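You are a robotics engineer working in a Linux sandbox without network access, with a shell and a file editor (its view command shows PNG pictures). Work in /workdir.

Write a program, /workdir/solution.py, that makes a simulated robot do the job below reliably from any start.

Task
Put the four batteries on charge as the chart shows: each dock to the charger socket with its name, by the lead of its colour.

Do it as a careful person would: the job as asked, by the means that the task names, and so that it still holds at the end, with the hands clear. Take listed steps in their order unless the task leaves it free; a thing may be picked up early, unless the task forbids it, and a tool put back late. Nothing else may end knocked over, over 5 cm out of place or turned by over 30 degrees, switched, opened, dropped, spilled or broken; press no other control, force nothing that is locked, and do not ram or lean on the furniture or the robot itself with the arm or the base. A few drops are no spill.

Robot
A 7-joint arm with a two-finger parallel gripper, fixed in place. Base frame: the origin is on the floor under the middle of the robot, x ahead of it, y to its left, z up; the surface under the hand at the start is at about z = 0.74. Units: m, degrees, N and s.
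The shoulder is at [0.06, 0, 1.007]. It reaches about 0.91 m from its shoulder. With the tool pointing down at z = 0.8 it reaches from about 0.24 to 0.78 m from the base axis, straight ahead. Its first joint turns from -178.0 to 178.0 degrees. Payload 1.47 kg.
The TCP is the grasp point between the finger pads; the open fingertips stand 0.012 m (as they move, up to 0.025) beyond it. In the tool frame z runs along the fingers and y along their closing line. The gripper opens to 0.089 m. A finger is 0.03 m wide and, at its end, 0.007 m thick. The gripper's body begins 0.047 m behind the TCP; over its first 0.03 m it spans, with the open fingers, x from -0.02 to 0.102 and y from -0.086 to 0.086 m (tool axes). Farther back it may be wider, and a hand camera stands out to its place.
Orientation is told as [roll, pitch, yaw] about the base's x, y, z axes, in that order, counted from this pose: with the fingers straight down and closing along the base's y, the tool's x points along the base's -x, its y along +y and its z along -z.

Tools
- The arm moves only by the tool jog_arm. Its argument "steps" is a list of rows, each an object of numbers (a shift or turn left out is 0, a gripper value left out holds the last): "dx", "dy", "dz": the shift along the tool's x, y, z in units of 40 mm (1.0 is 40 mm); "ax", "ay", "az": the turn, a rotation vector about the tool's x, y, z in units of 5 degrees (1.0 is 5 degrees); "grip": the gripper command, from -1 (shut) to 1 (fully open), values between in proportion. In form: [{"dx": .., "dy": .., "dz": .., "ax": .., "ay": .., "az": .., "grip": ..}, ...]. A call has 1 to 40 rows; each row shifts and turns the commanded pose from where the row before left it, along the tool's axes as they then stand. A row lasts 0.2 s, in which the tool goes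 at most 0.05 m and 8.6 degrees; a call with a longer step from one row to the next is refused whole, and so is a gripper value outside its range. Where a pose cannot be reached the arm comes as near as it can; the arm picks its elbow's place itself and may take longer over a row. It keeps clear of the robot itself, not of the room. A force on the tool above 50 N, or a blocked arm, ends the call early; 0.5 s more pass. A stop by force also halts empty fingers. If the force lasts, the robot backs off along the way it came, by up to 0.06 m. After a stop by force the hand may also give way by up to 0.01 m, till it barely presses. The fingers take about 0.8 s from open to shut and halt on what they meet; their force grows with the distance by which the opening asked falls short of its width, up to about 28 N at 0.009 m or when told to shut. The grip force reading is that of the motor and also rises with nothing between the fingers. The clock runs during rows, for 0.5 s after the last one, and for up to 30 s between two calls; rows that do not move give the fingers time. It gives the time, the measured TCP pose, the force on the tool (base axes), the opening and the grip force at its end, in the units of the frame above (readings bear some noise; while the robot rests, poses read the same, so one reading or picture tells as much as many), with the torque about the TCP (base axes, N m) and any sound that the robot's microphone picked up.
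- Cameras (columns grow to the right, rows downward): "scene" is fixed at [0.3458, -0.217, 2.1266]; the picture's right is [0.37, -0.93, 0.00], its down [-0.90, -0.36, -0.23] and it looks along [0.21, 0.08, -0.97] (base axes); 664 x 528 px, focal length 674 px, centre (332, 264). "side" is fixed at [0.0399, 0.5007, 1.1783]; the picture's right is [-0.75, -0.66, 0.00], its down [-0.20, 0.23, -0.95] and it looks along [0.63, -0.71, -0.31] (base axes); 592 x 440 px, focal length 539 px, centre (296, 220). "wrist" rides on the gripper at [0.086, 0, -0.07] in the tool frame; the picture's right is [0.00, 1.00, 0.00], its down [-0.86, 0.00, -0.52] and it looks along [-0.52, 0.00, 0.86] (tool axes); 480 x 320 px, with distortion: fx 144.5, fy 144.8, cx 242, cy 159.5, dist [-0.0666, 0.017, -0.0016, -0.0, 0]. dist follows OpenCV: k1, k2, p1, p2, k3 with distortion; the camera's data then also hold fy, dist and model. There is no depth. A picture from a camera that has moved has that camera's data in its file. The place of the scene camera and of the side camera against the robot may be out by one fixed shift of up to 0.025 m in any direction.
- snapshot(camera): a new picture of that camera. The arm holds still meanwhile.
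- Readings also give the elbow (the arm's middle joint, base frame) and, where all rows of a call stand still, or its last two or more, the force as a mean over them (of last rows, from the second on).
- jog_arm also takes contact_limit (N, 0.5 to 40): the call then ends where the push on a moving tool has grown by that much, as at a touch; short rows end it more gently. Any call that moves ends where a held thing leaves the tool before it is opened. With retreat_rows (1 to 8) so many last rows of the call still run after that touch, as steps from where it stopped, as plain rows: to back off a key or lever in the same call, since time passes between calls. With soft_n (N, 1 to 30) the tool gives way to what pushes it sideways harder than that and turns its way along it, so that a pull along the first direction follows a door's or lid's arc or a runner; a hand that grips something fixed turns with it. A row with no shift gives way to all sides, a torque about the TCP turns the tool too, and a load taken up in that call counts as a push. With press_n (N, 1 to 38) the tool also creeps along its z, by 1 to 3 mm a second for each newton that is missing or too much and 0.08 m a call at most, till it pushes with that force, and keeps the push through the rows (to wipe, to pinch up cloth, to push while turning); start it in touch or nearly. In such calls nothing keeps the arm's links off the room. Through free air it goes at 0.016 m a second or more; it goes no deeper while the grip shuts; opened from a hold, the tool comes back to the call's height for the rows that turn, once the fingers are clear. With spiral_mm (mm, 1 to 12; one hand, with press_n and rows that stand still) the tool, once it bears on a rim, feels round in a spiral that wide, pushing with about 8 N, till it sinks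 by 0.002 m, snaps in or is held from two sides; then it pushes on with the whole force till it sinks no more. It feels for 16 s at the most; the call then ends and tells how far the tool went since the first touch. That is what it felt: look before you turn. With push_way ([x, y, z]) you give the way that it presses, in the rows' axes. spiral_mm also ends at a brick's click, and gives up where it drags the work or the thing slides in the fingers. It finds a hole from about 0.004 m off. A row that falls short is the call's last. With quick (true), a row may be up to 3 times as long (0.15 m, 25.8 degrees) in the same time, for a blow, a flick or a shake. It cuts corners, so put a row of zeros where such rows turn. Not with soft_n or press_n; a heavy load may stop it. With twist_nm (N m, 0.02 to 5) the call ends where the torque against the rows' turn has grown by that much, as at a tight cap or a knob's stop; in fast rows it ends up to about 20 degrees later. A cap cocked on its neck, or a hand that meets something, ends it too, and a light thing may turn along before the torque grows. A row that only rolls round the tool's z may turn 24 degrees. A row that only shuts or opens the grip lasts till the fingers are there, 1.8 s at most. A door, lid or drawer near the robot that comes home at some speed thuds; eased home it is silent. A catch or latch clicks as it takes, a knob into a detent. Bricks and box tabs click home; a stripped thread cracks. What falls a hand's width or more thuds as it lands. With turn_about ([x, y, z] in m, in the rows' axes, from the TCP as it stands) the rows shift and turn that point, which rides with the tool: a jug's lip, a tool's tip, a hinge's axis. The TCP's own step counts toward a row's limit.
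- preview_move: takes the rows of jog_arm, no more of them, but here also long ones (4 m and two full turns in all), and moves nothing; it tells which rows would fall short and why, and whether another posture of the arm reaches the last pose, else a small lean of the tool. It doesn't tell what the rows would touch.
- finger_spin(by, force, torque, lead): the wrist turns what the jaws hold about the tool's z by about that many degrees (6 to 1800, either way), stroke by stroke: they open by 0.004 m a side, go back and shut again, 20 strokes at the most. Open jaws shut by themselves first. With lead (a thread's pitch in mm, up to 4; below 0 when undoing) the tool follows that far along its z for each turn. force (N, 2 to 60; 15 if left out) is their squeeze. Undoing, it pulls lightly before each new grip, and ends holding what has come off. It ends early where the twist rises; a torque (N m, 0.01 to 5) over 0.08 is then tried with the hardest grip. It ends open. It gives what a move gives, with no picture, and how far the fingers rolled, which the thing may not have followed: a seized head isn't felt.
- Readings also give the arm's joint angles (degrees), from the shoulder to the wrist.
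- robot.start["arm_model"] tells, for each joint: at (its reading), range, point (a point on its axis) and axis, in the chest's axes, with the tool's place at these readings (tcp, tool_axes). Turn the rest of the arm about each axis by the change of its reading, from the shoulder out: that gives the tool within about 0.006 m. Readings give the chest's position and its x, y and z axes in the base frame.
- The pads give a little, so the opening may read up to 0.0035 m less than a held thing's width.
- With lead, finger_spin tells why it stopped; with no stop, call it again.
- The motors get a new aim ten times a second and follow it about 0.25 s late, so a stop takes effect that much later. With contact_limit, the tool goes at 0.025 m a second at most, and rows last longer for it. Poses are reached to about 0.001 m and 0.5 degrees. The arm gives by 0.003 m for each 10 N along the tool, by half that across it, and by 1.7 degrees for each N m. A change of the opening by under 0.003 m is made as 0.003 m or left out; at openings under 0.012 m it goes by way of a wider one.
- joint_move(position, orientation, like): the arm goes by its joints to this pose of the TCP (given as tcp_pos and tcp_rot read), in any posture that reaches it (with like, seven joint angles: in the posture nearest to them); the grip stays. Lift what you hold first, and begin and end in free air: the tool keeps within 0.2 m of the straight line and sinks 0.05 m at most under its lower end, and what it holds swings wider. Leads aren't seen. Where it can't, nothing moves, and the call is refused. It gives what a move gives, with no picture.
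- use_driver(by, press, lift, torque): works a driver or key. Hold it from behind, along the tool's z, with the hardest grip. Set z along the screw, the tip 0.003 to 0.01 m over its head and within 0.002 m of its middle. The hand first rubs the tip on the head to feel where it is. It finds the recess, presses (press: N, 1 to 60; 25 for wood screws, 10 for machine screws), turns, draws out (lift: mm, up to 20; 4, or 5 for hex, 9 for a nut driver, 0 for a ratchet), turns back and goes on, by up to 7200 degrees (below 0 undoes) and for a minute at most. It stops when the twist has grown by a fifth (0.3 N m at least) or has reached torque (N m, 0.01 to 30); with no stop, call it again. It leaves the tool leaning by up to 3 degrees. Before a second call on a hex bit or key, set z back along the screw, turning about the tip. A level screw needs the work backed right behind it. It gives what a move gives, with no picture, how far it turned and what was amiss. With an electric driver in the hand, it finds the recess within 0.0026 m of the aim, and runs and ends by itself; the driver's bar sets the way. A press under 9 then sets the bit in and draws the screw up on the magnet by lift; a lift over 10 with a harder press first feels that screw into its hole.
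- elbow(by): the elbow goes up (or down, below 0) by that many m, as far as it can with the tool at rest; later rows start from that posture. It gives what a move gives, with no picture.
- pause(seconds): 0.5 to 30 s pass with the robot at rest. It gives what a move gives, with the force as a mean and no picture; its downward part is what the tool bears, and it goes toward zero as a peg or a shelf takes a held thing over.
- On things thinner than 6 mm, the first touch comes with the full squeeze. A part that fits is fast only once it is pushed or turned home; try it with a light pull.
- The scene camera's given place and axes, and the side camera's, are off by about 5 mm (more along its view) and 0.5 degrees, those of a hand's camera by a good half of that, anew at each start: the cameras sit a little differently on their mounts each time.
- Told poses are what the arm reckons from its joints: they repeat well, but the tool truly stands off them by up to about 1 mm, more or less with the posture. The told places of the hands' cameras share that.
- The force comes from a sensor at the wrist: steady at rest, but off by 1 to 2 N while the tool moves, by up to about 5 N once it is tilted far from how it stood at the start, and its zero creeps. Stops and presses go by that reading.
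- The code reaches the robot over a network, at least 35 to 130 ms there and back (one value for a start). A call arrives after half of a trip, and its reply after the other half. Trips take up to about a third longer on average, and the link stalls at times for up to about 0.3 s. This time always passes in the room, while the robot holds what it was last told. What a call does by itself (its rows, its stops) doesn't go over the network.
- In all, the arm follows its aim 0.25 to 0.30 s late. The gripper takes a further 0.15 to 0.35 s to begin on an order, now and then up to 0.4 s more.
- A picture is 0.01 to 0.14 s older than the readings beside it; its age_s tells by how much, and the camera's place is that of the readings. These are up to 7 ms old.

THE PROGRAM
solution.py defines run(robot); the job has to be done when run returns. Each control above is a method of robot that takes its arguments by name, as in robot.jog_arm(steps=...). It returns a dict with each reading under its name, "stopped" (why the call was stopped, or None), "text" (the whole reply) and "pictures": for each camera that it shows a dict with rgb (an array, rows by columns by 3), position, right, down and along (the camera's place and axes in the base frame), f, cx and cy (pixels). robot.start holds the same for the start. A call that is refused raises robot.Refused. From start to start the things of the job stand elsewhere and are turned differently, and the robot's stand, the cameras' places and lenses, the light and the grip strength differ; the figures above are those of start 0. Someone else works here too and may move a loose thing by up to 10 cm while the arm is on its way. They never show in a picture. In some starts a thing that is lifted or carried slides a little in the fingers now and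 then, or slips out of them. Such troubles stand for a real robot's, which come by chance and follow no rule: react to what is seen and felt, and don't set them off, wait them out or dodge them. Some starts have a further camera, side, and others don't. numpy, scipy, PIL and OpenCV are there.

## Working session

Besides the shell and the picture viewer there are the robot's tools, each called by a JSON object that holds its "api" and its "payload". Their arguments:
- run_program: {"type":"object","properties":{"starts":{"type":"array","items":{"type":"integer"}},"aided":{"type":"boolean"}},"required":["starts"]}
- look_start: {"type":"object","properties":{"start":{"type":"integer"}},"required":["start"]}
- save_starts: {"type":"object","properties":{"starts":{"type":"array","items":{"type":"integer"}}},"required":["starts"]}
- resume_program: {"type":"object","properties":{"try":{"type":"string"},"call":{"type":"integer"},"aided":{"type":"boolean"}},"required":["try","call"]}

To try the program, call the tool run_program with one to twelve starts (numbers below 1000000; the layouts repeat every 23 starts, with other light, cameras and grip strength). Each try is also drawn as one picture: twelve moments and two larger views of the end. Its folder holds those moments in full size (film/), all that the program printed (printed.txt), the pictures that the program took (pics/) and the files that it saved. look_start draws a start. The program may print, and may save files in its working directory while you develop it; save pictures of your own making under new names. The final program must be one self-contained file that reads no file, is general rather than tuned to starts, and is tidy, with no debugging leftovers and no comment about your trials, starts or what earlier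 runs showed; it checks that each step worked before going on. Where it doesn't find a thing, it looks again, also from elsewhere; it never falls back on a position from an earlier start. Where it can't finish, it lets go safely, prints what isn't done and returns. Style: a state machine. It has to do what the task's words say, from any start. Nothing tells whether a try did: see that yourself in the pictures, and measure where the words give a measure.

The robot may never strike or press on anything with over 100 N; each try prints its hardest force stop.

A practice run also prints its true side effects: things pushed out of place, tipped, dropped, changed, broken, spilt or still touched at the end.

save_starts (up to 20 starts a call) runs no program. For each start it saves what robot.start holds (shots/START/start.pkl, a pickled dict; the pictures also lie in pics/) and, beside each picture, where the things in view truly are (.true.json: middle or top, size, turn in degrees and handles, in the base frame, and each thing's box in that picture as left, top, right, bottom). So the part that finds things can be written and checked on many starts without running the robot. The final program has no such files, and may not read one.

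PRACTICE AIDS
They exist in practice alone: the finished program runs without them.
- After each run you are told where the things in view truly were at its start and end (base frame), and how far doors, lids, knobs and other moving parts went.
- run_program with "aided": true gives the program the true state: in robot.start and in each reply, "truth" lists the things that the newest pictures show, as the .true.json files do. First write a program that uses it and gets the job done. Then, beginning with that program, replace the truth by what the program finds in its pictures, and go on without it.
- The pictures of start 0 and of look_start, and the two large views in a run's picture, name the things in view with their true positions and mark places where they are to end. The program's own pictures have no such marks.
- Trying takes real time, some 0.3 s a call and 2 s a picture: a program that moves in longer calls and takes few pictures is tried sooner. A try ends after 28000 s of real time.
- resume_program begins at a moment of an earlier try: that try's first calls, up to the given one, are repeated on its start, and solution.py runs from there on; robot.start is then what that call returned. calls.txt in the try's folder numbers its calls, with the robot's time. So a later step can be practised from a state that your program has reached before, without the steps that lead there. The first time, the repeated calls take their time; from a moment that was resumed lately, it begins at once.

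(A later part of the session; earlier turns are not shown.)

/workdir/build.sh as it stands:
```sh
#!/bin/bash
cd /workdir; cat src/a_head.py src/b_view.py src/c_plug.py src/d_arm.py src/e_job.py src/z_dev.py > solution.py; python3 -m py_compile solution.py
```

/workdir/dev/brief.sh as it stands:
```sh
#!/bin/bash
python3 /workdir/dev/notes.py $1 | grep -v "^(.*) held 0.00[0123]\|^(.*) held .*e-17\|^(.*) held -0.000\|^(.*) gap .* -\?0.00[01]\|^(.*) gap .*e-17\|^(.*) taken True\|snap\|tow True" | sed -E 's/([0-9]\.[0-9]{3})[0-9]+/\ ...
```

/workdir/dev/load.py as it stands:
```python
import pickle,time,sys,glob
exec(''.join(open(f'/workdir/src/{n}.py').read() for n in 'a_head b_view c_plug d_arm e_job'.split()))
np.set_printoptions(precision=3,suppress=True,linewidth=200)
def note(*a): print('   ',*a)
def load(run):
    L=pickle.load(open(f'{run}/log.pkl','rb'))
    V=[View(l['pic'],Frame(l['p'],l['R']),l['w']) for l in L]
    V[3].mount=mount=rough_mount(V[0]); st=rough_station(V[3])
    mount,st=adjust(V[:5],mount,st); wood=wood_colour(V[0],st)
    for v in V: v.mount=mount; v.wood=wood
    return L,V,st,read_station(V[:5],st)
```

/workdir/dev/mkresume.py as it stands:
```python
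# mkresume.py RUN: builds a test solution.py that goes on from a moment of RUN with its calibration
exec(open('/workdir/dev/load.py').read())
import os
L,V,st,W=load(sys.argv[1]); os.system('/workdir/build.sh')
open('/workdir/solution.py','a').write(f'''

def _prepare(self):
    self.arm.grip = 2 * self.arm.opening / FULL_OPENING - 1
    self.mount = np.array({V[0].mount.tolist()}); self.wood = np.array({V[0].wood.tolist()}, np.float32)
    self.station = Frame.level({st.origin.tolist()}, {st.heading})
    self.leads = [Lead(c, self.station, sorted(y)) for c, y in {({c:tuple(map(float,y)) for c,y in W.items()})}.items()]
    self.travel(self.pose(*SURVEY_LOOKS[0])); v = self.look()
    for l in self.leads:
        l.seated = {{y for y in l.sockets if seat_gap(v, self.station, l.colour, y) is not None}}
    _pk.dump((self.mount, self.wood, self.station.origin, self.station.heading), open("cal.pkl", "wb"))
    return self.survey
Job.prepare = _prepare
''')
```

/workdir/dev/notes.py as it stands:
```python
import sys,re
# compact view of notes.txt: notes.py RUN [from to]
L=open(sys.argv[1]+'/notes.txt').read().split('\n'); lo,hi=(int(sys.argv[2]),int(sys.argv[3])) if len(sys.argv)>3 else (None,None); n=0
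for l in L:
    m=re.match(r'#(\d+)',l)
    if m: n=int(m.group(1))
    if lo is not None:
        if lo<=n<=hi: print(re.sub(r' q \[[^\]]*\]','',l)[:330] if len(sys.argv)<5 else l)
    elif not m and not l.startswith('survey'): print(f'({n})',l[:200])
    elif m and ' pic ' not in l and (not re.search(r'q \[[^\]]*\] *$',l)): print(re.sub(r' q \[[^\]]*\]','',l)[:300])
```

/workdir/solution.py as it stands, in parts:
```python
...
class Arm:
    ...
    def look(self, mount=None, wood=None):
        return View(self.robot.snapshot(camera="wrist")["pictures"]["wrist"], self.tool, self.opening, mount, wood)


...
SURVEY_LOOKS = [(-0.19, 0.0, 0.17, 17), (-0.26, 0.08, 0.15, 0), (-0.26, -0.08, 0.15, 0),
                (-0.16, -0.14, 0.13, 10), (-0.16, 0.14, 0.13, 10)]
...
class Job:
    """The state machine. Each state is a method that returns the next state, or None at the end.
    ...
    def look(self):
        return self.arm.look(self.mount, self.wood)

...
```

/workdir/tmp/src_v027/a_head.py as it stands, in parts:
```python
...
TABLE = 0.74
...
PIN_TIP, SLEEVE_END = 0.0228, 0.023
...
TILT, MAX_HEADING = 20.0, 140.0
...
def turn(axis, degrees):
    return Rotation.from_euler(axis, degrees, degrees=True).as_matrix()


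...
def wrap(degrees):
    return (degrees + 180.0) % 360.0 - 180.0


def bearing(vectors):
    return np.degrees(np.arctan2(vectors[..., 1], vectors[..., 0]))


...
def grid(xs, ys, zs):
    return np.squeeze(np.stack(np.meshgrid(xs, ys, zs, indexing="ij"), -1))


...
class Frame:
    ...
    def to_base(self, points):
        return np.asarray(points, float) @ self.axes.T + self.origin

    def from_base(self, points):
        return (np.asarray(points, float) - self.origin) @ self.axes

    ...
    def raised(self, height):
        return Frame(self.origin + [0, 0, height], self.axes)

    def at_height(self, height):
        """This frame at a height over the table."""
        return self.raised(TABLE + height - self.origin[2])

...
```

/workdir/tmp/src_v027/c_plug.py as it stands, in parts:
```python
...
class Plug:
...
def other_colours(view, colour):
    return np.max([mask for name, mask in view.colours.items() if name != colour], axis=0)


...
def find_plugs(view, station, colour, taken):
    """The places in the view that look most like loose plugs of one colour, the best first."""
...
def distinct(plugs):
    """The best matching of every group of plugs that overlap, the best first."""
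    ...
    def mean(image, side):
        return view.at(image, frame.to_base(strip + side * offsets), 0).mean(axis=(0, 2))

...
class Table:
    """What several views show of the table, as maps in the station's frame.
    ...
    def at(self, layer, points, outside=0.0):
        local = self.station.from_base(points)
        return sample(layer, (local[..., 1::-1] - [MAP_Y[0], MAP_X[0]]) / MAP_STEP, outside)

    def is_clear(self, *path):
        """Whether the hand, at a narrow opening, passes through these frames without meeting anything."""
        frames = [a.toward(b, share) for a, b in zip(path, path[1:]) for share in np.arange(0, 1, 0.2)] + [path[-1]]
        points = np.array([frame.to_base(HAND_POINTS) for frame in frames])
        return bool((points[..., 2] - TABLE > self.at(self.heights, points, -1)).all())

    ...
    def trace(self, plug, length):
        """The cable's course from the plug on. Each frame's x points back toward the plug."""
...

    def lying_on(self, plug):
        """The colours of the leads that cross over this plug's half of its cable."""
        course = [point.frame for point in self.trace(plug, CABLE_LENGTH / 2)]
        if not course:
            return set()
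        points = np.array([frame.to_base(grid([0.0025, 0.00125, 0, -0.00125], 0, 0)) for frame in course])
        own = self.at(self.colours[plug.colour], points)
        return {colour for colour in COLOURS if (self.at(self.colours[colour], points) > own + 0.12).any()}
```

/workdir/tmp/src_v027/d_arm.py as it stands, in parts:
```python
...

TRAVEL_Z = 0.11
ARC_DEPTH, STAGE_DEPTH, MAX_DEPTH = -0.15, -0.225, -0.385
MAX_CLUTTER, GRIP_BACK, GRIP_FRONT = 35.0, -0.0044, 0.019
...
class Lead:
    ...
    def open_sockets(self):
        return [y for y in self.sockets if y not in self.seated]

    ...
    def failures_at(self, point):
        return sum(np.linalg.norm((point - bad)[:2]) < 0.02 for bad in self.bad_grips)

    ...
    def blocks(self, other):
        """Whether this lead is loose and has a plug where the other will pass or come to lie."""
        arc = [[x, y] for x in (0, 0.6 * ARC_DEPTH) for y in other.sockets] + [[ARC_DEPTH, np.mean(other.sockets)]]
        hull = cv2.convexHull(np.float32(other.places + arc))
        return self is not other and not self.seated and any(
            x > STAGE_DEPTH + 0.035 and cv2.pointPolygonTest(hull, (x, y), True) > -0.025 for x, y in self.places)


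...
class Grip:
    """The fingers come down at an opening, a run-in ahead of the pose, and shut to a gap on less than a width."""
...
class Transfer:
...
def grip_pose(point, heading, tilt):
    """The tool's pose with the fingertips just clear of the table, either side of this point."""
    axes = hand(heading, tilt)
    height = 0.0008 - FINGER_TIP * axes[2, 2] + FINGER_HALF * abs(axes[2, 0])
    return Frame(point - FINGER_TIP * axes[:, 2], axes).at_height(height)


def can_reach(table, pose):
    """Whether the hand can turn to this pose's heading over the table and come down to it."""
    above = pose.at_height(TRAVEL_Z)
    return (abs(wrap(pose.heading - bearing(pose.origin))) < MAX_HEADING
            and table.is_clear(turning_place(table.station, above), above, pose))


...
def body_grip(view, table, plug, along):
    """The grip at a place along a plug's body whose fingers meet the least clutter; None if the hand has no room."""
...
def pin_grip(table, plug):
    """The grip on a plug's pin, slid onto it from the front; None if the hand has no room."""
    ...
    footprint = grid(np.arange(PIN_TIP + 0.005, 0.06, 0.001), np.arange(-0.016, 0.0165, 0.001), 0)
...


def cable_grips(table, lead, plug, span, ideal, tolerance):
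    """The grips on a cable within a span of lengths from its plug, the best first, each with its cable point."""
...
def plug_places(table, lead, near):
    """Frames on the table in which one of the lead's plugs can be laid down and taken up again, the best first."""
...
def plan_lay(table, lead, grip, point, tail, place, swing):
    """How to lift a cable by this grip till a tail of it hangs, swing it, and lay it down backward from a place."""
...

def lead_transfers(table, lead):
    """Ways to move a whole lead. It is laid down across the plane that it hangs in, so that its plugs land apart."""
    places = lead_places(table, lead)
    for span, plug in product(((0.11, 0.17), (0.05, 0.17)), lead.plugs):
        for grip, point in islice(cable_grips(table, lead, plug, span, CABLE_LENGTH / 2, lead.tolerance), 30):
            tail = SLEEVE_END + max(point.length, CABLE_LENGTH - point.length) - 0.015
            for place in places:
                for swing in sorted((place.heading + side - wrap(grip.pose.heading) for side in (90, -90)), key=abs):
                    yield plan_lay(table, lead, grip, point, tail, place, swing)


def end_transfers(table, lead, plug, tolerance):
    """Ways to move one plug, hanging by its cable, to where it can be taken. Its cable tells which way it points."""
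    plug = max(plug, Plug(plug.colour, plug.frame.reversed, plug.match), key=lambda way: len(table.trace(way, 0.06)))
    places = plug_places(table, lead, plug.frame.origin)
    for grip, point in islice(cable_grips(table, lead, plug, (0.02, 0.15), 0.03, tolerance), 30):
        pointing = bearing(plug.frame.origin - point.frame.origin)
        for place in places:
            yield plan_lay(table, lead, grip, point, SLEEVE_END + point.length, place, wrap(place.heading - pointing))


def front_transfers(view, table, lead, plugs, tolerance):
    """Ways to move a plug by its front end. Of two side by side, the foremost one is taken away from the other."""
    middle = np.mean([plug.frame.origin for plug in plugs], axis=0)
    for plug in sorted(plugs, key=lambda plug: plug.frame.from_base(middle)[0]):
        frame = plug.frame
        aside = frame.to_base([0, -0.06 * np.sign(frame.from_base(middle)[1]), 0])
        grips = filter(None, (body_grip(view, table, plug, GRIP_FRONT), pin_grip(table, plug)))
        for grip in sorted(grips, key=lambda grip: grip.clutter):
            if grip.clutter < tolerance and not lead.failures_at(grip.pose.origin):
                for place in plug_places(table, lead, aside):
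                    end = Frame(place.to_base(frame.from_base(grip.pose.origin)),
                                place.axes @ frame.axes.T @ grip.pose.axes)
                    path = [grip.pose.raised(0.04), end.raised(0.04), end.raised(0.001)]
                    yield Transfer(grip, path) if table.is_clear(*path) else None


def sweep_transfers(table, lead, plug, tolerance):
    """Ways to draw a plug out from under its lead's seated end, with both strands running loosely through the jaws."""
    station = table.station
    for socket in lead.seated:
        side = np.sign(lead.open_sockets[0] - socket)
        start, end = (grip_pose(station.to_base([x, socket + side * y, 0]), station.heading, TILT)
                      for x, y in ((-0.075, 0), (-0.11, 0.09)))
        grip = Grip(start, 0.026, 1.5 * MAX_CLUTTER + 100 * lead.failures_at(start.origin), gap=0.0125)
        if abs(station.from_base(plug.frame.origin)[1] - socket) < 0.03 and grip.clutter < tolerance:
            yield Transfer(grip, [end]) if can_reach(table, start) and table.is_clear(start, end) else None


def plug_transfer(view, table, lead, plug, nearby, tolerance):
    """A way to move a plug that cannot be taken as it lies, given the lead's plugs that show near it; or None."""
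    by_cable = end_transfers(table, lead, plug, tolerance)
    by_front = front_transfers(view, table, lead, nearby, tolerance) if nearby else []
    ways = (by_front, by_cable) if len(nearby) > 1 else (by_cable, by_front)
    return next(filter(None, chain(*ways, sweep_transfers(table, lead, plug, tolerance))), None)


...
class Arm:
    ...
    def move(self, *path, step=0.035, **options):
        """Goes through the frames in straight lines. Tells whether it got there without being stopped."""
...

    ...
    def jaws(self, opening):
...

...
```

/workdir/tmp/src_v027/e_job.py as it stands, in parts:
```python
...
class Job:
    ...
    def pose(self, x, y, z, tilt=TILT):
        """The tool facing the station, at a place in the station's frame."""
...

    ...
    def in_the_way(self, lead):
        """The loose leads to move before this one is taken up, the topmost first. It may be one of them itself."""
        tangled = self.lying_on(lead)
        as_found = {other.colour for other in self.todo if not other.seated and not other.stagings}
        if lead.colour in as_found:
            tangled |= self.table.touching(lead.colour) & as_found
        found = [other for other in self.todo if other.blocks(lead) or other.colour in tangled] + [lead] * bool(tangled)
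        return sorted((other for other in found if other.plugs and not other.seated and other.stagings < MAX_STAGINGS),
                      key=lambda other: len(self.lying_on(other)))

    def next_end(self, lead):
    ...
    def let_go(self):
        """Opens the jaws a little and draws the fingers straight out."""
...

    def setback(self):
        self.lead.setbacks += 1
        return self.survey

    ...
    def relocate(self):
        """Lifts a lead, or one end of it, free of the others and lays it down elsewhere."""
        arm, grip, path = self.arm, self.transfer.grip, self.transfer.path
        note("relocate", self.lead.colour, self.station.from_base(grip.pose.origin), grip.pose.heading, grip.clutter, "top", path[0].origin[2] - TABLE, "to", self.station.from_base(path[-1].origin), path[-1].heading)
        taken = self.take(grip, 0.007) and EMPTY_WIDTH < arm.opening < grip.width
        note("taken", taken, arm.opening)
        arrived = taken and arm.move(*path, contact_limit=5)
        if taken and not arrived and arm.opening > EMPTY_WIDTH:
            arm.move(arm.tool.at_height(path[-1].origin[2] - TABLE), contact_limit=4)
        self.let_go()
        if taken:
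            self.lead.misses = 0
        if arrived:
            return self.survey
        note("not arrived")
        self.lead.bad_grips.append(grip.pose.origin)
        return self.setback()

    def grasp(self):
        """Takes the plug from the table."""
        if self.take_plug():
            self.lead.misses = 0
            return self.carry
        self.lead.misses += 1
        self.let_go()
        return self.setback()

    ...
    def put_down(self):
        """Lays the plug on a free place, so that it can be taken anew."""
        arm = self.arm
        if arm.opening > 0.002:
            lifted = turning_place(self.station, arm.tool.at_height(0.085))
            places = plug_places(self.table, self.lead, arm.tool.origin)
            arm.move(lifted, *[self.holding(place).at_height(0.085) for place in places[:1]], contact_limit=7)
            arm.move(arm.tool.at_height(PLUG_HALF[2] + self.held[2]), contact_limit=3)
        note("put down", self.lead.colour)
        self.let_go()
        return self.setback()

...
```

View /workdir/tmp/sheet.png

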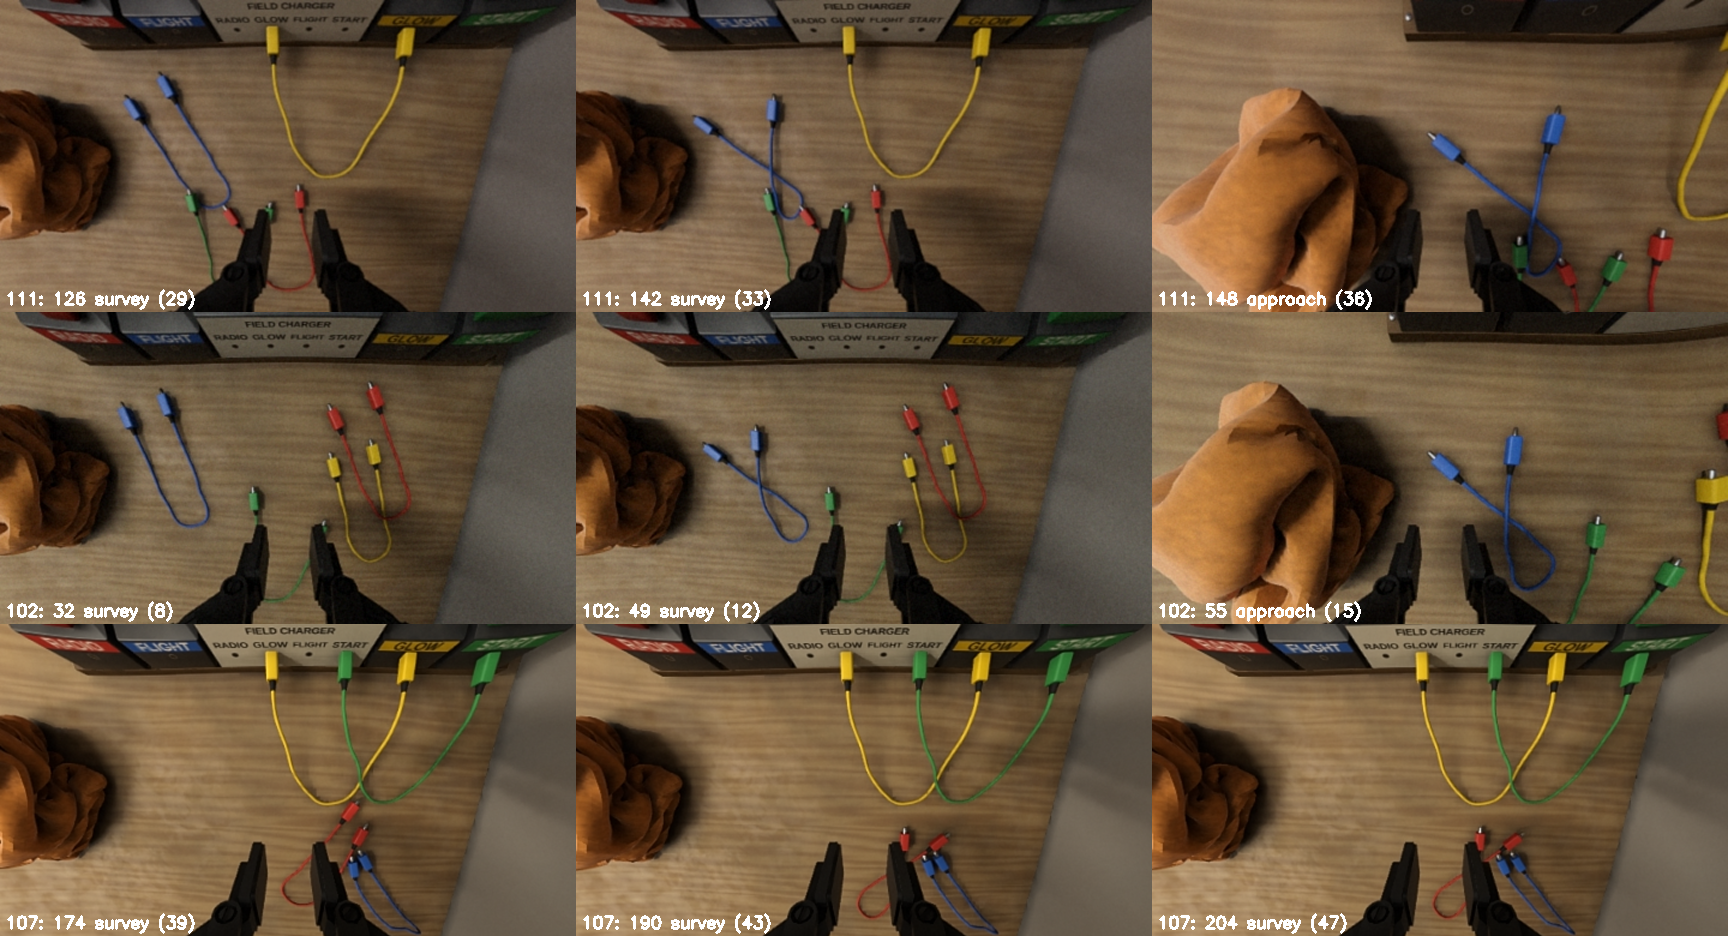

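```bash
cd /workdir; export OMP_NUM_THREADS=1; python3 - <<'EOF'
p='src/d_arm.py'; s=open(p).read()
s=s.replace('''def lead_transfers(table, lead):''','''def plan_carry(table, plug, grip, place, height):
    """How to carry a plug to a place by a grip on it or just behind it, low enough for its lead not to turn over."""
    start, swing = grip.pose, wrap(place.heading - plug.frame.heading)
    end = Frame(place.to_base(plug.frame.from_base(start.origin)), turn("z", swing) @ start.axes)
    path = [start.raised(height), end.raised(height), end.raised(0.001)]
    if abs(wrap(start.heading) + swing) < 125 and table.is_clear(start, *path) and can_reach(table, end):
        return Transfer(grip, path)
    return None


def lead_transfers(table, lead):''')
old=s[s.index("def end_transfers("):s.index("def plug_transfer(")]
new='''def end_transfers(table, lead, plug, tolerance):
    """Ways to move one plug by its cable to where it can be taken. The cable tells which way the plug points."""
    plug = max(plug, Plug(plug.colour, plug.frame.reversed, plug.match), key=lambda way: len(table.trace(way, 0.06)))
    places = plug_places(table, lead, plug.frame.origin)
    for grip, point in islice(cable_grips(table, lead, plug, (0.02, 0.15), 0.03, tolerance), 30):
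        pointing, tail = bearing(plug.frame.origin - point.frame.origin), SLEEVE_END + point.length
        for place in places:
            yield (plan_lay(table, lead, grip, point, tail, place, wrap(place.heading - pointing))
                   if lead.seated or point.length > 0.052 else plan_carry(table, plug, grip, place, 0.015))


def front_transfers(view, table, lead, plugs, tolerance):
    """Ways to move a plug by its front end. Of two side by side, the foremost one is taken away from the other."""
    middle = np.mean([plug.frame.origin for plug in plugs], axis=0)
    for plug in sorted(plugs, key=lambda plug: plug.frame.from_base(middle)[0]):
        aside = plug.frame.to_base([0, -0.06 * np.sign(plug.frame.from_base(middle)[1]), 0])
        grips = filter(None, (body_grip(view, table, plug, GRIP_FRONT), pin_grip(table, plug)))
        for grip in sorted(grips, key=lambda grip: grip.clutter):
            if grip.clutter < tolerance and not lead.failures_at(grip.pose.origin):
                for place in plug_places(table, lead, aside):
                    yield plan_carry(table, plug, grip, place, 0.04)


def sweep_transfers(table, lead, plug, tolerance):
    """Ways to draw a plug out from under its lead's seated end, with both strands running loosely through the jaws."""
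    station, others = table.station, other_colours(table, lead.colour)
    for socket in lead.seated:
        for side in np.sign(lead.open_sockets[0] - socket) * np.array([1, -1]):
            start, end = (grip_pose(station.to_base([x, socket + side * y, 0]), station.heading, TILT)
                          for x, y in ((-0.075, 0), (-0.11, 0.09)))
            way = station.to_base(grid(np.arange(-0.12, -0.06, 0.002), socket + side * np.arange(0, 0.1, 0.002), 0))
            grip = Grip(start, 0.026, 1.5 * MAX_CLUTTER + 100 * lead.failures_at(start.origin), gap=0.0125)
            if (abs(station.from_base(plug.frame.origin)[1] - socket) < 0.03 and grip.clutter < tolerance
                    and table.at(others, way).mean() < 0.01 and can_reach(table, start) and table.is_clear(start, end)):
                yield Transfer(grip, [end])


'''
s=s.replace(old,new)
open(p,'w').write(s)

p='src/c_plug.py'; s=open(p).read()
s=s.replace('''    def lying_on(self, plug):''','''    def is_crossed(self, plugs):
        """Whether the cable between two plugs crosses itself, as a twisted one does."""
        halves = [[point.frame.origin for point in self.trace(plug, 0.11)] for plug in plugs]
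        return len(plugs) == 2 and any(np.linalg.norm(a - b) < 0.004 for a, b in product(*halves))

    def lying_on(self, plug):''')
open(p,'w').write(s)

p='src/e_job.py'; s=open(p).read()
s=s.replace('''        found = [other for other in self.todo if other.blocks(lead) or other.colour in tangled] + [lead] * bool(tangled)
''','''        found = [other for other in self.todo if other.blocks(lead) or other.colour in tangled]
        if tangled or self.table.is_crossed(lead.plugs):
            found.append(lead)
''')
s=s.replace('''    def setback(self):''','''    def withdraw(self):
        """Lets go and lifts the hand slowly. Where a cable has caught on a finger, it gives way and tries again."""
        arm = self.arm
        self.let_go()
        low = arm.tool
        for _ in range(4):
            if arm.move(arm.tool.at_height(FREE_Z), contact_limit=6):
                return
            pull = (arm.force - self.weight) * [1, 1, 0]
            note("snag", pull)
            slack = Frame(arm.tool.origin + 0.03 * pull / (np.linalg.norm(pull) + 0.5), low.axes)
            arm.move(slack.at_height(low.origin[2] - TABLE), contact_limit=6)
            arm.jaws(0)

    def setback(self):''')
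s=s.replace("(arm.force - self.weight) * [1, 1, 0]","arm.force * [1, 1, 0]")
s=s.replace('''        self.let_go()
        if taken:''','''        self.withdraw()
        if taken:''')
s=s.replace('''        self.lead.misses += 1
        self.let_go()
''','''        self.lead.misses += 1
        self.withdraw()
''')
s=s.replace('''        note("put down", self.lead.colour)
        self.let_go()''','''        note("put down", self.lead.colour)
        self.withdraw()''')
open(p,'w').write(s)
s=open('src/d_arm.py').read().replace("TRAVEL_Z = 0.11\n","TRAVEL_Z, FREE_Z = 0.11, 0.17\n"); open('src/d_arm.py','w').write(s)
EOF
./build.sh
cat > dev/crossed.py <<'EOF'
# for each first-end insertion: was the lead crossed in the last survey, and how many approaches did the second end take
exec(open('/workdir/dev/load.py').read())
import re
def note(*a): pass
for run in sys.argv[1:]:
    L,V,st,W=load(run); n=0; ev=[]; out=[]
    for l in open(run+'/notes.txt'):
        m=re.match(r'#(\d+)',l)
        if m: n=int(m.group(1))
        m=re.match(r'push (\w+) (\S+) home',l)
        if m: ev.append((n,'home',m.group(1),float(m.group(2))))
        m=re.match(r'approach:? (?:not found )?(\w+)',l)
        if m: ev.append((n,'app',m.group(1),0))
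    for c in W:
        homes=[e for e in ev if e[1]=='home' and e[2]==c]; call=homes[0][0]
        taken=[e[3] for e in ev if e[1]=='home' and e[0]<call]
        last=max(i for i,l in enumerate(L) if l['n']<=call and 'survey' in l['tag']); first=last
        while 'survey' in L[first-1]['tag'] and L[first]['n']-L[first-1]['n']<=2: first-=1
        vs=V[first:last+1]; T=Table(vs,st,taken)
        plugs=[p for p in distinct(sum((find_plugs(v,st,c,taken) for v in vs),[]))[:2] if p.sure]
        out.append(f"{c[0]}{'X' if T.is_crossed(plugs) else '-' if len(plugs)==2 else '?'}{sum(e[1]=='app' and e[2]==c and e[0]>call for e in ev)}")
    print(run[5:],*out,flush=True)
EOF
(python3 dev/crossed.py runs/020_* runs/024_* > tmp/c1.txt &  python3 dev/crossed.py runs/021_* runs/028_* > tmp/c2.txt; wait); cat tmp/c1.txt tmp/c2.txt | paste - - 
```

```text
020_start14 r-2 b-1 y-1 g-1	020_start15 r-1 b-4 y-1 g-1
020_start16 r-1 b-1 y-1 g-2	020_start18 r-1 b-1 yX1 g-1
020_start19 r-1 b-1 y-1 g-1	020_start20 r-5 b-1 y-1 g-1
020_start21 r-1 b-1 y-1 g-1	020_start22 r-4 b-1 y-2 g-4
024_start100 r-1 b-1 y-1 g-1	024_start101 r-3 b-1 y-1 g-1
024_start102 r-2 bX5 y-1 g-2	024_start103 r-1 b-1 yX1 g-1
024_start104 r-2 b-1 yX3 gX1	024_start105 r-2 b-1 y-2 g-2
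024_start106 r-1 b-1 y-1 g-2	024_start107 rX5 b-2 y-1 g-1
021_start23 r-1 b-1 y-2 g-1	021_start24 r-1 b-1 y-1 g-1
021_start26 r-1 b-1 y-1 g-1	021_start27 r-2 b-1 y-1 g-2
021_start28 rX1 b-1 y-1 g-1	021_start29 r-1 b-1 yX13 g-1
021_start30 r-1 b-1 y-1 g-2	021_start31 r-1 b-1 y-2 g-1
028_start108 r-1 b-1 y-1 g-2	028_start109 r-1 b-1 yX5 g-1
028_start110 r-2 b-1 y-1 g-1	028_start111 r-1 bX13 y-3 g-1
028_start112 r-2 b-1 y-2 g-1	028_start113 r-1 b-1 y-1 g-1
028_start114 r-1 b-1 y-2 g-1	028_start115 r-1 b-1 y-2 g-1
```

```bash
cd /workdir; export OMP_NUM_THREADS=1; cat > dev/snag_test.py <<'EOF'

def _test(self):
    travel, self.travel = self.travel, lambda p: True
    self.prepare_()
    self.withdraw(); self.look()
    self.arm.move(self.pose(*SURVEY_LOOKS[0]), contact_limit=6); self.look()
Job.prepare_ = _prepare
Job.prepare = _test
EOF
python3 dev/mkresume.py runs/028_start111; cat dev/snag_test.py >> solution.py
```

```text
(no output)
```

{"api": "resume_program", "payload": {"try": "028_start111", "call": 403}}

```text
start 111: the program ran to its end; ended at 799 s after 11 calls; force stops 0; side effects: none; picture: runs/029_start111/film.png
truly, at the start (base frame, m): red lead middle [0.565, -0.119, 0.745]; red plug middle [0.67, -0.11, 0.746], turned -101.0 degrees; red plug middle [0.659, -0.169, 0.746], turned -101.0 degrees; blue lead middle [0.561, 0.056, 0.743]; blue plug middle [0.639, 0.129, 0.746], turned -62.0 degrees; blue plug middle [0.666, 0.077, 0.746], turned -65.0 degrees; yellow lead middle [0.477, -0.206, 0.743]; yellow plug middle [0.582, -0.226, 0.746], turned -117.0 degrees; yellow plug middle [0.555, -0.279, 0.746], turned -117.0 degrees; green lead middle [0.502, -0.019, 0.744]; green plug middle [0.606, -0.039, 0.747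], turned -118.0 degrees; green plug middle [0.581, -0.095, 0.746], turned -119.0 degrees; orange t-shirt middle [0.557, 0.274, 0.777], its own corners (two of the hem, then the upper outer ends) [[0.577, 0.219, 0.743], [0.54, 0.273, 0.741], [0.574, 0.367, 0.741], [0.607, 0.295, 0.741]], the middle of its top edge [0.574, 0.313, 0.793], 17% lying open
truly, at the end (base frame, m): red lead middle [0.605, 0.051, 0.759]; red plug middle [0.701, 0.127, 0.776], turned -89.0 degrees; red plug middle [0.701, -0.03, 0.776], turned -90.0 degrees; blue lead middle [0.58, -0.08, 0.759]; blue plug middle [0.701, -0.109, 0.777], turned 87.0 degrees; blue plug middle [0.616, 0.002, 0.746], turned -30.0 degrees; yellow lead middle [0.617, -0.108, 0.761]; yellow plug middle [0.701, -0.069, 0.776], turned -94.0 degrees; yellow plug middle [0.7, -0.217, 0.776], turned -94.0 degrees; green lead middle [0.605, -0.233, 0.759]; green plug middle [0.701, -0.15, 0.777], turned -90.0 degrees; green plug middle [0.7, -0.307, 0.776], turned -90.0 degrees; orange t-shirt middle [0.557, 0.274, 0.777], its own corners (two of the hem, then the upper outer ends) [[0.577, 0.219, 0.743], [0.54, 0.273, 0.741], [0.574, 0.367, 0.741], [0.607, 0.295, 0.741]], the middle of its top edge [0.574, 0.313, 0.793], 17% lying open
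```

```bash
cd /workdir; cut -c1-130 runs/029_start111/notes.txt | sed 's/ q \[.*\]//'; export OMP_NUM_THREADS=1; python3 dev/mkresume.py runs/028_start111; python3 dev/replay.py runs/028_start111 130 146 2>&1 | grep -v "survey\|touch\|False" | cut -c1-150
```

```text
#1 pic 0 look<look<_prepare
#2 jaws t781 [0.6063 -0.04 0.7697] [-0.1 20.1 179.8] F [2.5 -2.8 1.8] w 0.0199 0.1 
#3 move t782 [0.5914 -0.0398 0.8051] [-0.1 20 179.7] F [2.7 -2.4 -0.8] w 0.0199 0.1 
#4 jaws t784 [0.592 -0.0405 0.8061] [0.1 20.2 179.7] F [3.4 -3 -0.3] w 0.03 0.1 
#5 move t786 [0.5943 -0.043 0.8322] [0.4 20.5 179.4] F [3.8 -2.7 -1.7] w 0.0295 0.1 stopped in row 2: 
snag [3.8 -2.7 -0]
#6 move t788 [0.6157 -0.0574 0.807] [-0.3 20.2 179.8] F [0.2 0.5 0.3] w 0.03 0 
#7 jaws t789 [0.6156 -0.0573 0.8071] [-0.3 20.2 179.8] F [0.1 0.3 0.3] w 0 22.3 
#8 move t794 [0.6153 -0.057 0.9103] [-0.3 20.2 179.8] F [0.2 0.2 0.2] w 0 22.6 
#9 pic 1 look<look<_test
#10 move t798 [0.5258 -0.0899 0.9097] [0.3 17.1 -179.9] F [0 0.6 0.2] w 0 22.7 
#11 pic 2 look<look<_test
== 130
    stage green for blue True
   -> relocate 3.6 s
      green [-0.38   0.088  0.026] -55 clutter 4 opening 0.022 top 0.24 -> [-0.373 -0.16   0.028] -90
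== 146
    stage red for blue True
   -> relocate 3.6 s
      red [-0.364 -0.029  0.026] -39 clutter 6 opening 0.022 top 0.24 -> [-0.373 -0.15   0.028] -90
```

{"api": "resume_program", "payload": {"try": "028_start111", "call": 141}}

```text
start 111: the program ran to its end; ended at 1440 s after 509 calls; force stops 1, the hardest at 50 N; side effects: none; picture: runs/030_start111/film.png
truly, at the start (base frame, m): red lead middle [0.565, -0.119, 0.745]; red plug middle [0.67, -0.11, 0.746], turned -101.0 degrees; red plug middle [0.659, -0.169, 0.746], turned -101.0 degrees; blue lead middle [0.561, 0.056, 0.743]; blue plug middle [0.639, 0.129, 0.746], turned -62.0 degrees; blue plug middle [0.666, 0.077, 0.746], turned -65.0 degrees; yellow lead middle [0.477, -0.206, 0.743]; yellow plug middle [0.582, -0.226, 0.746], turned -117.0 degrees; yellow plug middle [0.555, -0.279, 0.746], turned -117.0 degrees; green lead middle [0.502, -0.019, 0.744]; green plug middle [0.606, -0.039, 0.747], turned -118.0 degrees; green plug middle [0.581, -0.095, 0.746], turned -119.0 degrees; orange t-shirt middle [0.557, 0.274, 0.777], its own corners (two of the hem, then the upper outer ends) [[0.577, 0.219, 0.743], [0.54, 0.273, 0.741], [0.574, 0.367, 0.741], [0.607, 0.295, 0.741]], the middle of its top edge [0.574, 0.313, 0.793], 17% lying open
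truly, at the end (base frame, m): red lead middle [0.608, 0.052, 0.759]; red plug middle [0.7, 0.127, 0.776], turned -89.0 degrees; red plug middle [0.701, -0.03, 0.776], turned -90.0 degrees; blue lead middle [0.638, -0.024, 0.778]; blue plug middle [0.7, 0.039, 0.776], turned -90.0 degrees; blue plug middle [0.702, -0.11, 0.776], turned -91.0 degrees; yellow lead middle [0.604, -0.144, 0.756]; yellow plug middle [0.701, -0.07, 0.775], turned -89.0 degrees; yellow plug middle [0.7, -0.218, 0.776], turned -91.0 degrees; green lead middle [0.605, -0.233, 0.759]; green plug middle [0.7, -0.15, 0.776], turned -90.0 degrees; green plug middle [0.701, -0.307, 0.776], turned -90.0 degrees; orange t-shirt middle [0.557, 0.274, 0.777], its own corners (two of the hem, then the upper outer ends) [[0.577, 0.219, 0.743], [0.54, 0.273, 0.741], [0.574, 0.367, 0.741], [0.607, 0.295, 0.741]], the middle of its top edge [0.574, 0.313, 0.793], 17% lying open
All four docks are connected.
```

```bash
cd /workdir; ./build.sh; cp -r src tmp/src_v030; dev/brief.sh runs/030_start111 135 | grep -v "touch\|tow .* False\|gap\|station\|inspect\|held 0.00[0-3]" | sed 's/home .*/home/; s/: the force on the tool changed.*/ contact/' | cut -c1-140 | head -90
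```

```text
(8) stage red for blue True
(8) relocate red [-0.363 -0.029 0.025] -38.29 6.091 top 0.236 to [-0.373 -0.15 0.027] -90
#11 move t337 [0.352 -0.120 0.765] [-0.5 0.1 141.6] F [-0.1 0.5 0.1] w 0.022 0  1 contact
(23) stage blue for red True
(23) relocate blue [-0.225 0.106 0.025] -41.94 5.053 top 0.266 to [-0.385 0.06 0.027] -90
#26 move t396 [0.491 0.015 0.765] [-0.1 0 138.2] F [-0.1 0.4 0.8] w 0.022 0.1  1 contact
(41) approach red 0.217 [-0.198 -0.114] winding -9.043 1.041 [5.217 0.028]
(59) push red 0.217 home
(78) approach red 0.06 [-0.248 -0.013] winding -97.1 0.961 [0 0.028]
(95) push red 0.06 home
(108) stage blue for blue True
(108) relocate blue [-0.359 0.023 0.025] 0.563 9.542 top 0.256 to [-0.385 -0.15 0.027] 90
(125) approach green -0.217 [-0.283 0.004] winding -40.74 0.994 [0 0.028]
(141) push green -0.217 home
(156) approach green -0.06 [-0.205 0.020] winding 79.78 0.979 [0 0.028]
(161) held 0.004 0.013
(172) push green -0.06 home
(185) stage blue for blue True
(185) relocate blue [-0.374 -0.145 0.025] -67.1 5.265 top 0.236 to [-0.373 0.05 0.027] -90
(203) approach blue -0.02 [-0.237 0.11] winding 58.79 0.975 [0 0.028]
(208) held 0.004 0.012
(219) push blue -0.02 home
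(234) approach blue 0.129 [-0.158 -0.022] winding 222.9 1.058 [94.81 0.028]
(234) tow 35 True
(234) relocate blue [-0.103 0.032 0.025] 54.93 2.21 top 0.166 to [-0.152 -0.024 0.027] -96.81
#239 move t871 [0.563 -0.114 0.772] [-0.2 -0.1 83.4] F [-0.1 0.7 2.7] w 0.002 28.1  35 contact
#240 move t872 [0.563 -0.114 0.772] [-0.2 -0.1 83.4] F [-0.9 0.7 3.6] w 0.002 27.7  1 contact
(244) not arrived
(253) approach blue 0.129 [-0.206 0.032] winding 137.8 1.023 None
(253) tow 55 True
(253) relocate blue [-0.169 0.000 0.025] -36.24 40.93 top 0.136 to [-0.200 0.033 0.027] -98.19
#256 move t900 [0.545 -0.089 0.766] [-0.4 -0.1 143.8] F [0.1 0.5 0.6] w 0.021 0.3  1 contact
(271) approach blue 0.129 [-0.208 0.031] winding 138.7 1.019 None
(271) tow 65 True
(271) relocate blue [-0.171 0.000 0.025] -41.33 36.24 top 0.136 to [-0.200 0.033 0.027] -104
(289) approach blue 0.129 [-0.208 0.030] winding 138.4 1.018 None
(289) tow 75 True
(289) relocate blue [-0.171 -0.000 0.025] -41.55 39.06 top 0.136 to [-0.200 0.033 0.027] -104.4
#292 move t990 [0.544 -0.09 0.766] [-0.1 -0.2 138.5] F [0.1 0.3 0.3] w 0.022 0  1 contact
(307) approach blue 0.129 [-0.208 0.029] winding 138.9 1.023 None
(307) tow 85 True
(307) relocate blue [-0.171 -0.001 0.025] -35.05 40.17 top 0.136 to [-0.209 0.032 0.027] -96.47
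(325) approach blue 0.129 [-0.208 0.025] winding 139.7 1.018 None
(325) tow 95 True
(325) relocate blue [-0.170 -0.004 0.025] -34.26 32.07 top 0.136 to [-0.209 0.032 0.027] -97.22
#328 move t1079 [0.544 -0.093 0.766] [0 0.1 145.6] F [-0.2 0.1 0.6] w 0.021 0  1 contact
(343) approach blue 0.129 [-0.208 0.023] winding 140.7 1.019 None
(343) tow 105 True
(343) relocate blue [-0.170 -0.005 0.025] -33.28 26.08 top 0.136 to [-0.198 0.022 0.027] -95.78
(361) approach blue 0.129 [-0.212 0.028] winding 140.7 1.016 None
(361) tow 115 True
(361) relocate blue [-0.175 -0.001 0.025] -39.35 24.06 top 0.136 to [-0.209 0.032 0.027] -102
(379) approach blue 0.129 [-0.212 -0.005] winding 160.8 1.031 None
(379) tow 312.5 True
(379) relocate blue [-0.102 0.021 0.025] 112.8 193.6 top 0.179 to [-0.149 0.028 0.027] -45.6
#382 move t1214 [0.614 -0.068 0.769] [0 0.2 -67.4] F [0.4 0.3 2] w 0.021 0  1 contact
(397) approach blue 0.129 [-0.067 0.060] winding 14.61 0.896 [66.01 0.019]
#401 jaws t1264 [0.636 -0.033 0.773] [0 20.4 -165.7] F [0 0.1 3.3] w 0.013 27.6  1: the force on the tool passed its limit at 50 N (the
(402) held None 0.013
#403 move t1266 [0.636 -0.033 0.803] [0.1 20.4 -165.7] F [0.2 0.3 0.1] w 0 22.9  2: the held thing left the tool; 
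(403) put down blue
(415) approach blue 0.129 [-0.066 0.056] winding 11.57 0.897 [85.17 0.019]
#418 move t1290 [0.637 -0.036 0.773] [0.1 20.3 -168.3] F [1.2 -0.2 1.5] w 0.018 0  1 contact
(430) approach blue 0.129 [-0.065 0.054] winding 11.15 1.009 [90.04 0.022]
#433 move t1315 [0.638 -0.039 0.771] [-0.1 20.2 -169] F [0.5 0.3 1.7] w 0.022 0.2  1 contact
(435) held None 0.012
(461) push blue 0.129 stuck -0.5:0 -0.2:3 -0.0:6 0.2:11 0.4:15 R 1.3:16 R 5.3:11 9.3:9 11.2:9 12.9:9 13.3:13 13.4:19 R 13.6:23 R 13.6:2
#465 move t1371 [0.625 0.052 0.791] [0.1 19.8 -145.6] F [0.1 0.1 0.8] w 0.013 28.3  2 contact
(465) put down blue
(477) approach blue 0.129 [-0.091 0.140] winding 57.19 1.072 [0 0.028]
(495) push blue 0.129 home
(509) 
```

```bash
cd /workdir; ls; ls src dev; wc -l src/*; cat build.sh final.sh
```

```text
__pycache__
build.sh
dev
final.sh
pics
runs
shots
solution.py
src
start0
tmp
dev:
at.py
base.py
brief.sh
cam.py
crossed.py
e1.py
e2.py
e3.py
e4.py
held.py
ins.py
jumps.py
load.py
mkresume.py
multi.py
notes.py
odd.sh
plan.py
pushes.py
replay.py
sheet.py
snag_test.py
sweep_test.py
t14.py
t15.py
t16.py
t17.py
t18.py
t19.py
t20.py
t21.py

src:
a_head.py
b_view.py
c_plug.py
d_arm.py
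e_job.py
t1.py
t10.py
t11.py
t12.py
t13.py
t2.py
t3.py
t4.py
t5.py
t6.py
t7.py
t8.py
t9.py
v0.py
x1.py
x2.py
x3.py
x4.py
z_dev.py
  117 src/a_head.py
  276 src/b_view.py
  268 src/c_plug.py
  330 src/d_arm.py
  432 src/e_job.py
   68 src/t1.py
   28 src/t10.py
   16 src/t11.py
   19 src/t12.py
   17 src/t13.py
   27 src/t2.py
   26 src/t3.py
   18 src/t4.py
   18 src/t5.py
   21 src/t6.py
   14 src/t7.py
    9 src/t8.py
   19 src/t9.py
   93 src/v0.py
   10 src/x1.py
   17 src/x2.py
   13 src/x3.py
   20 src/x4.py
   37 src/z_dev.py
 1913 total
#!/bin/bash
cd /workdir; cat src/a_head.py src/b_view.py src/c_plug.py src/d_arm.py src/e_job.py src/z_dev.py > solution.py; python3 -m py_compile solution.py
#!/bin/bash
cd /workdir; cat src/a_head.py src/b_view.py src/c_plug.py src/d_arm.py src/e_job.py | grep -v '^ *note(' | grep -v '# dev$' > solution.py; python3 -m py_compile solution.py
```

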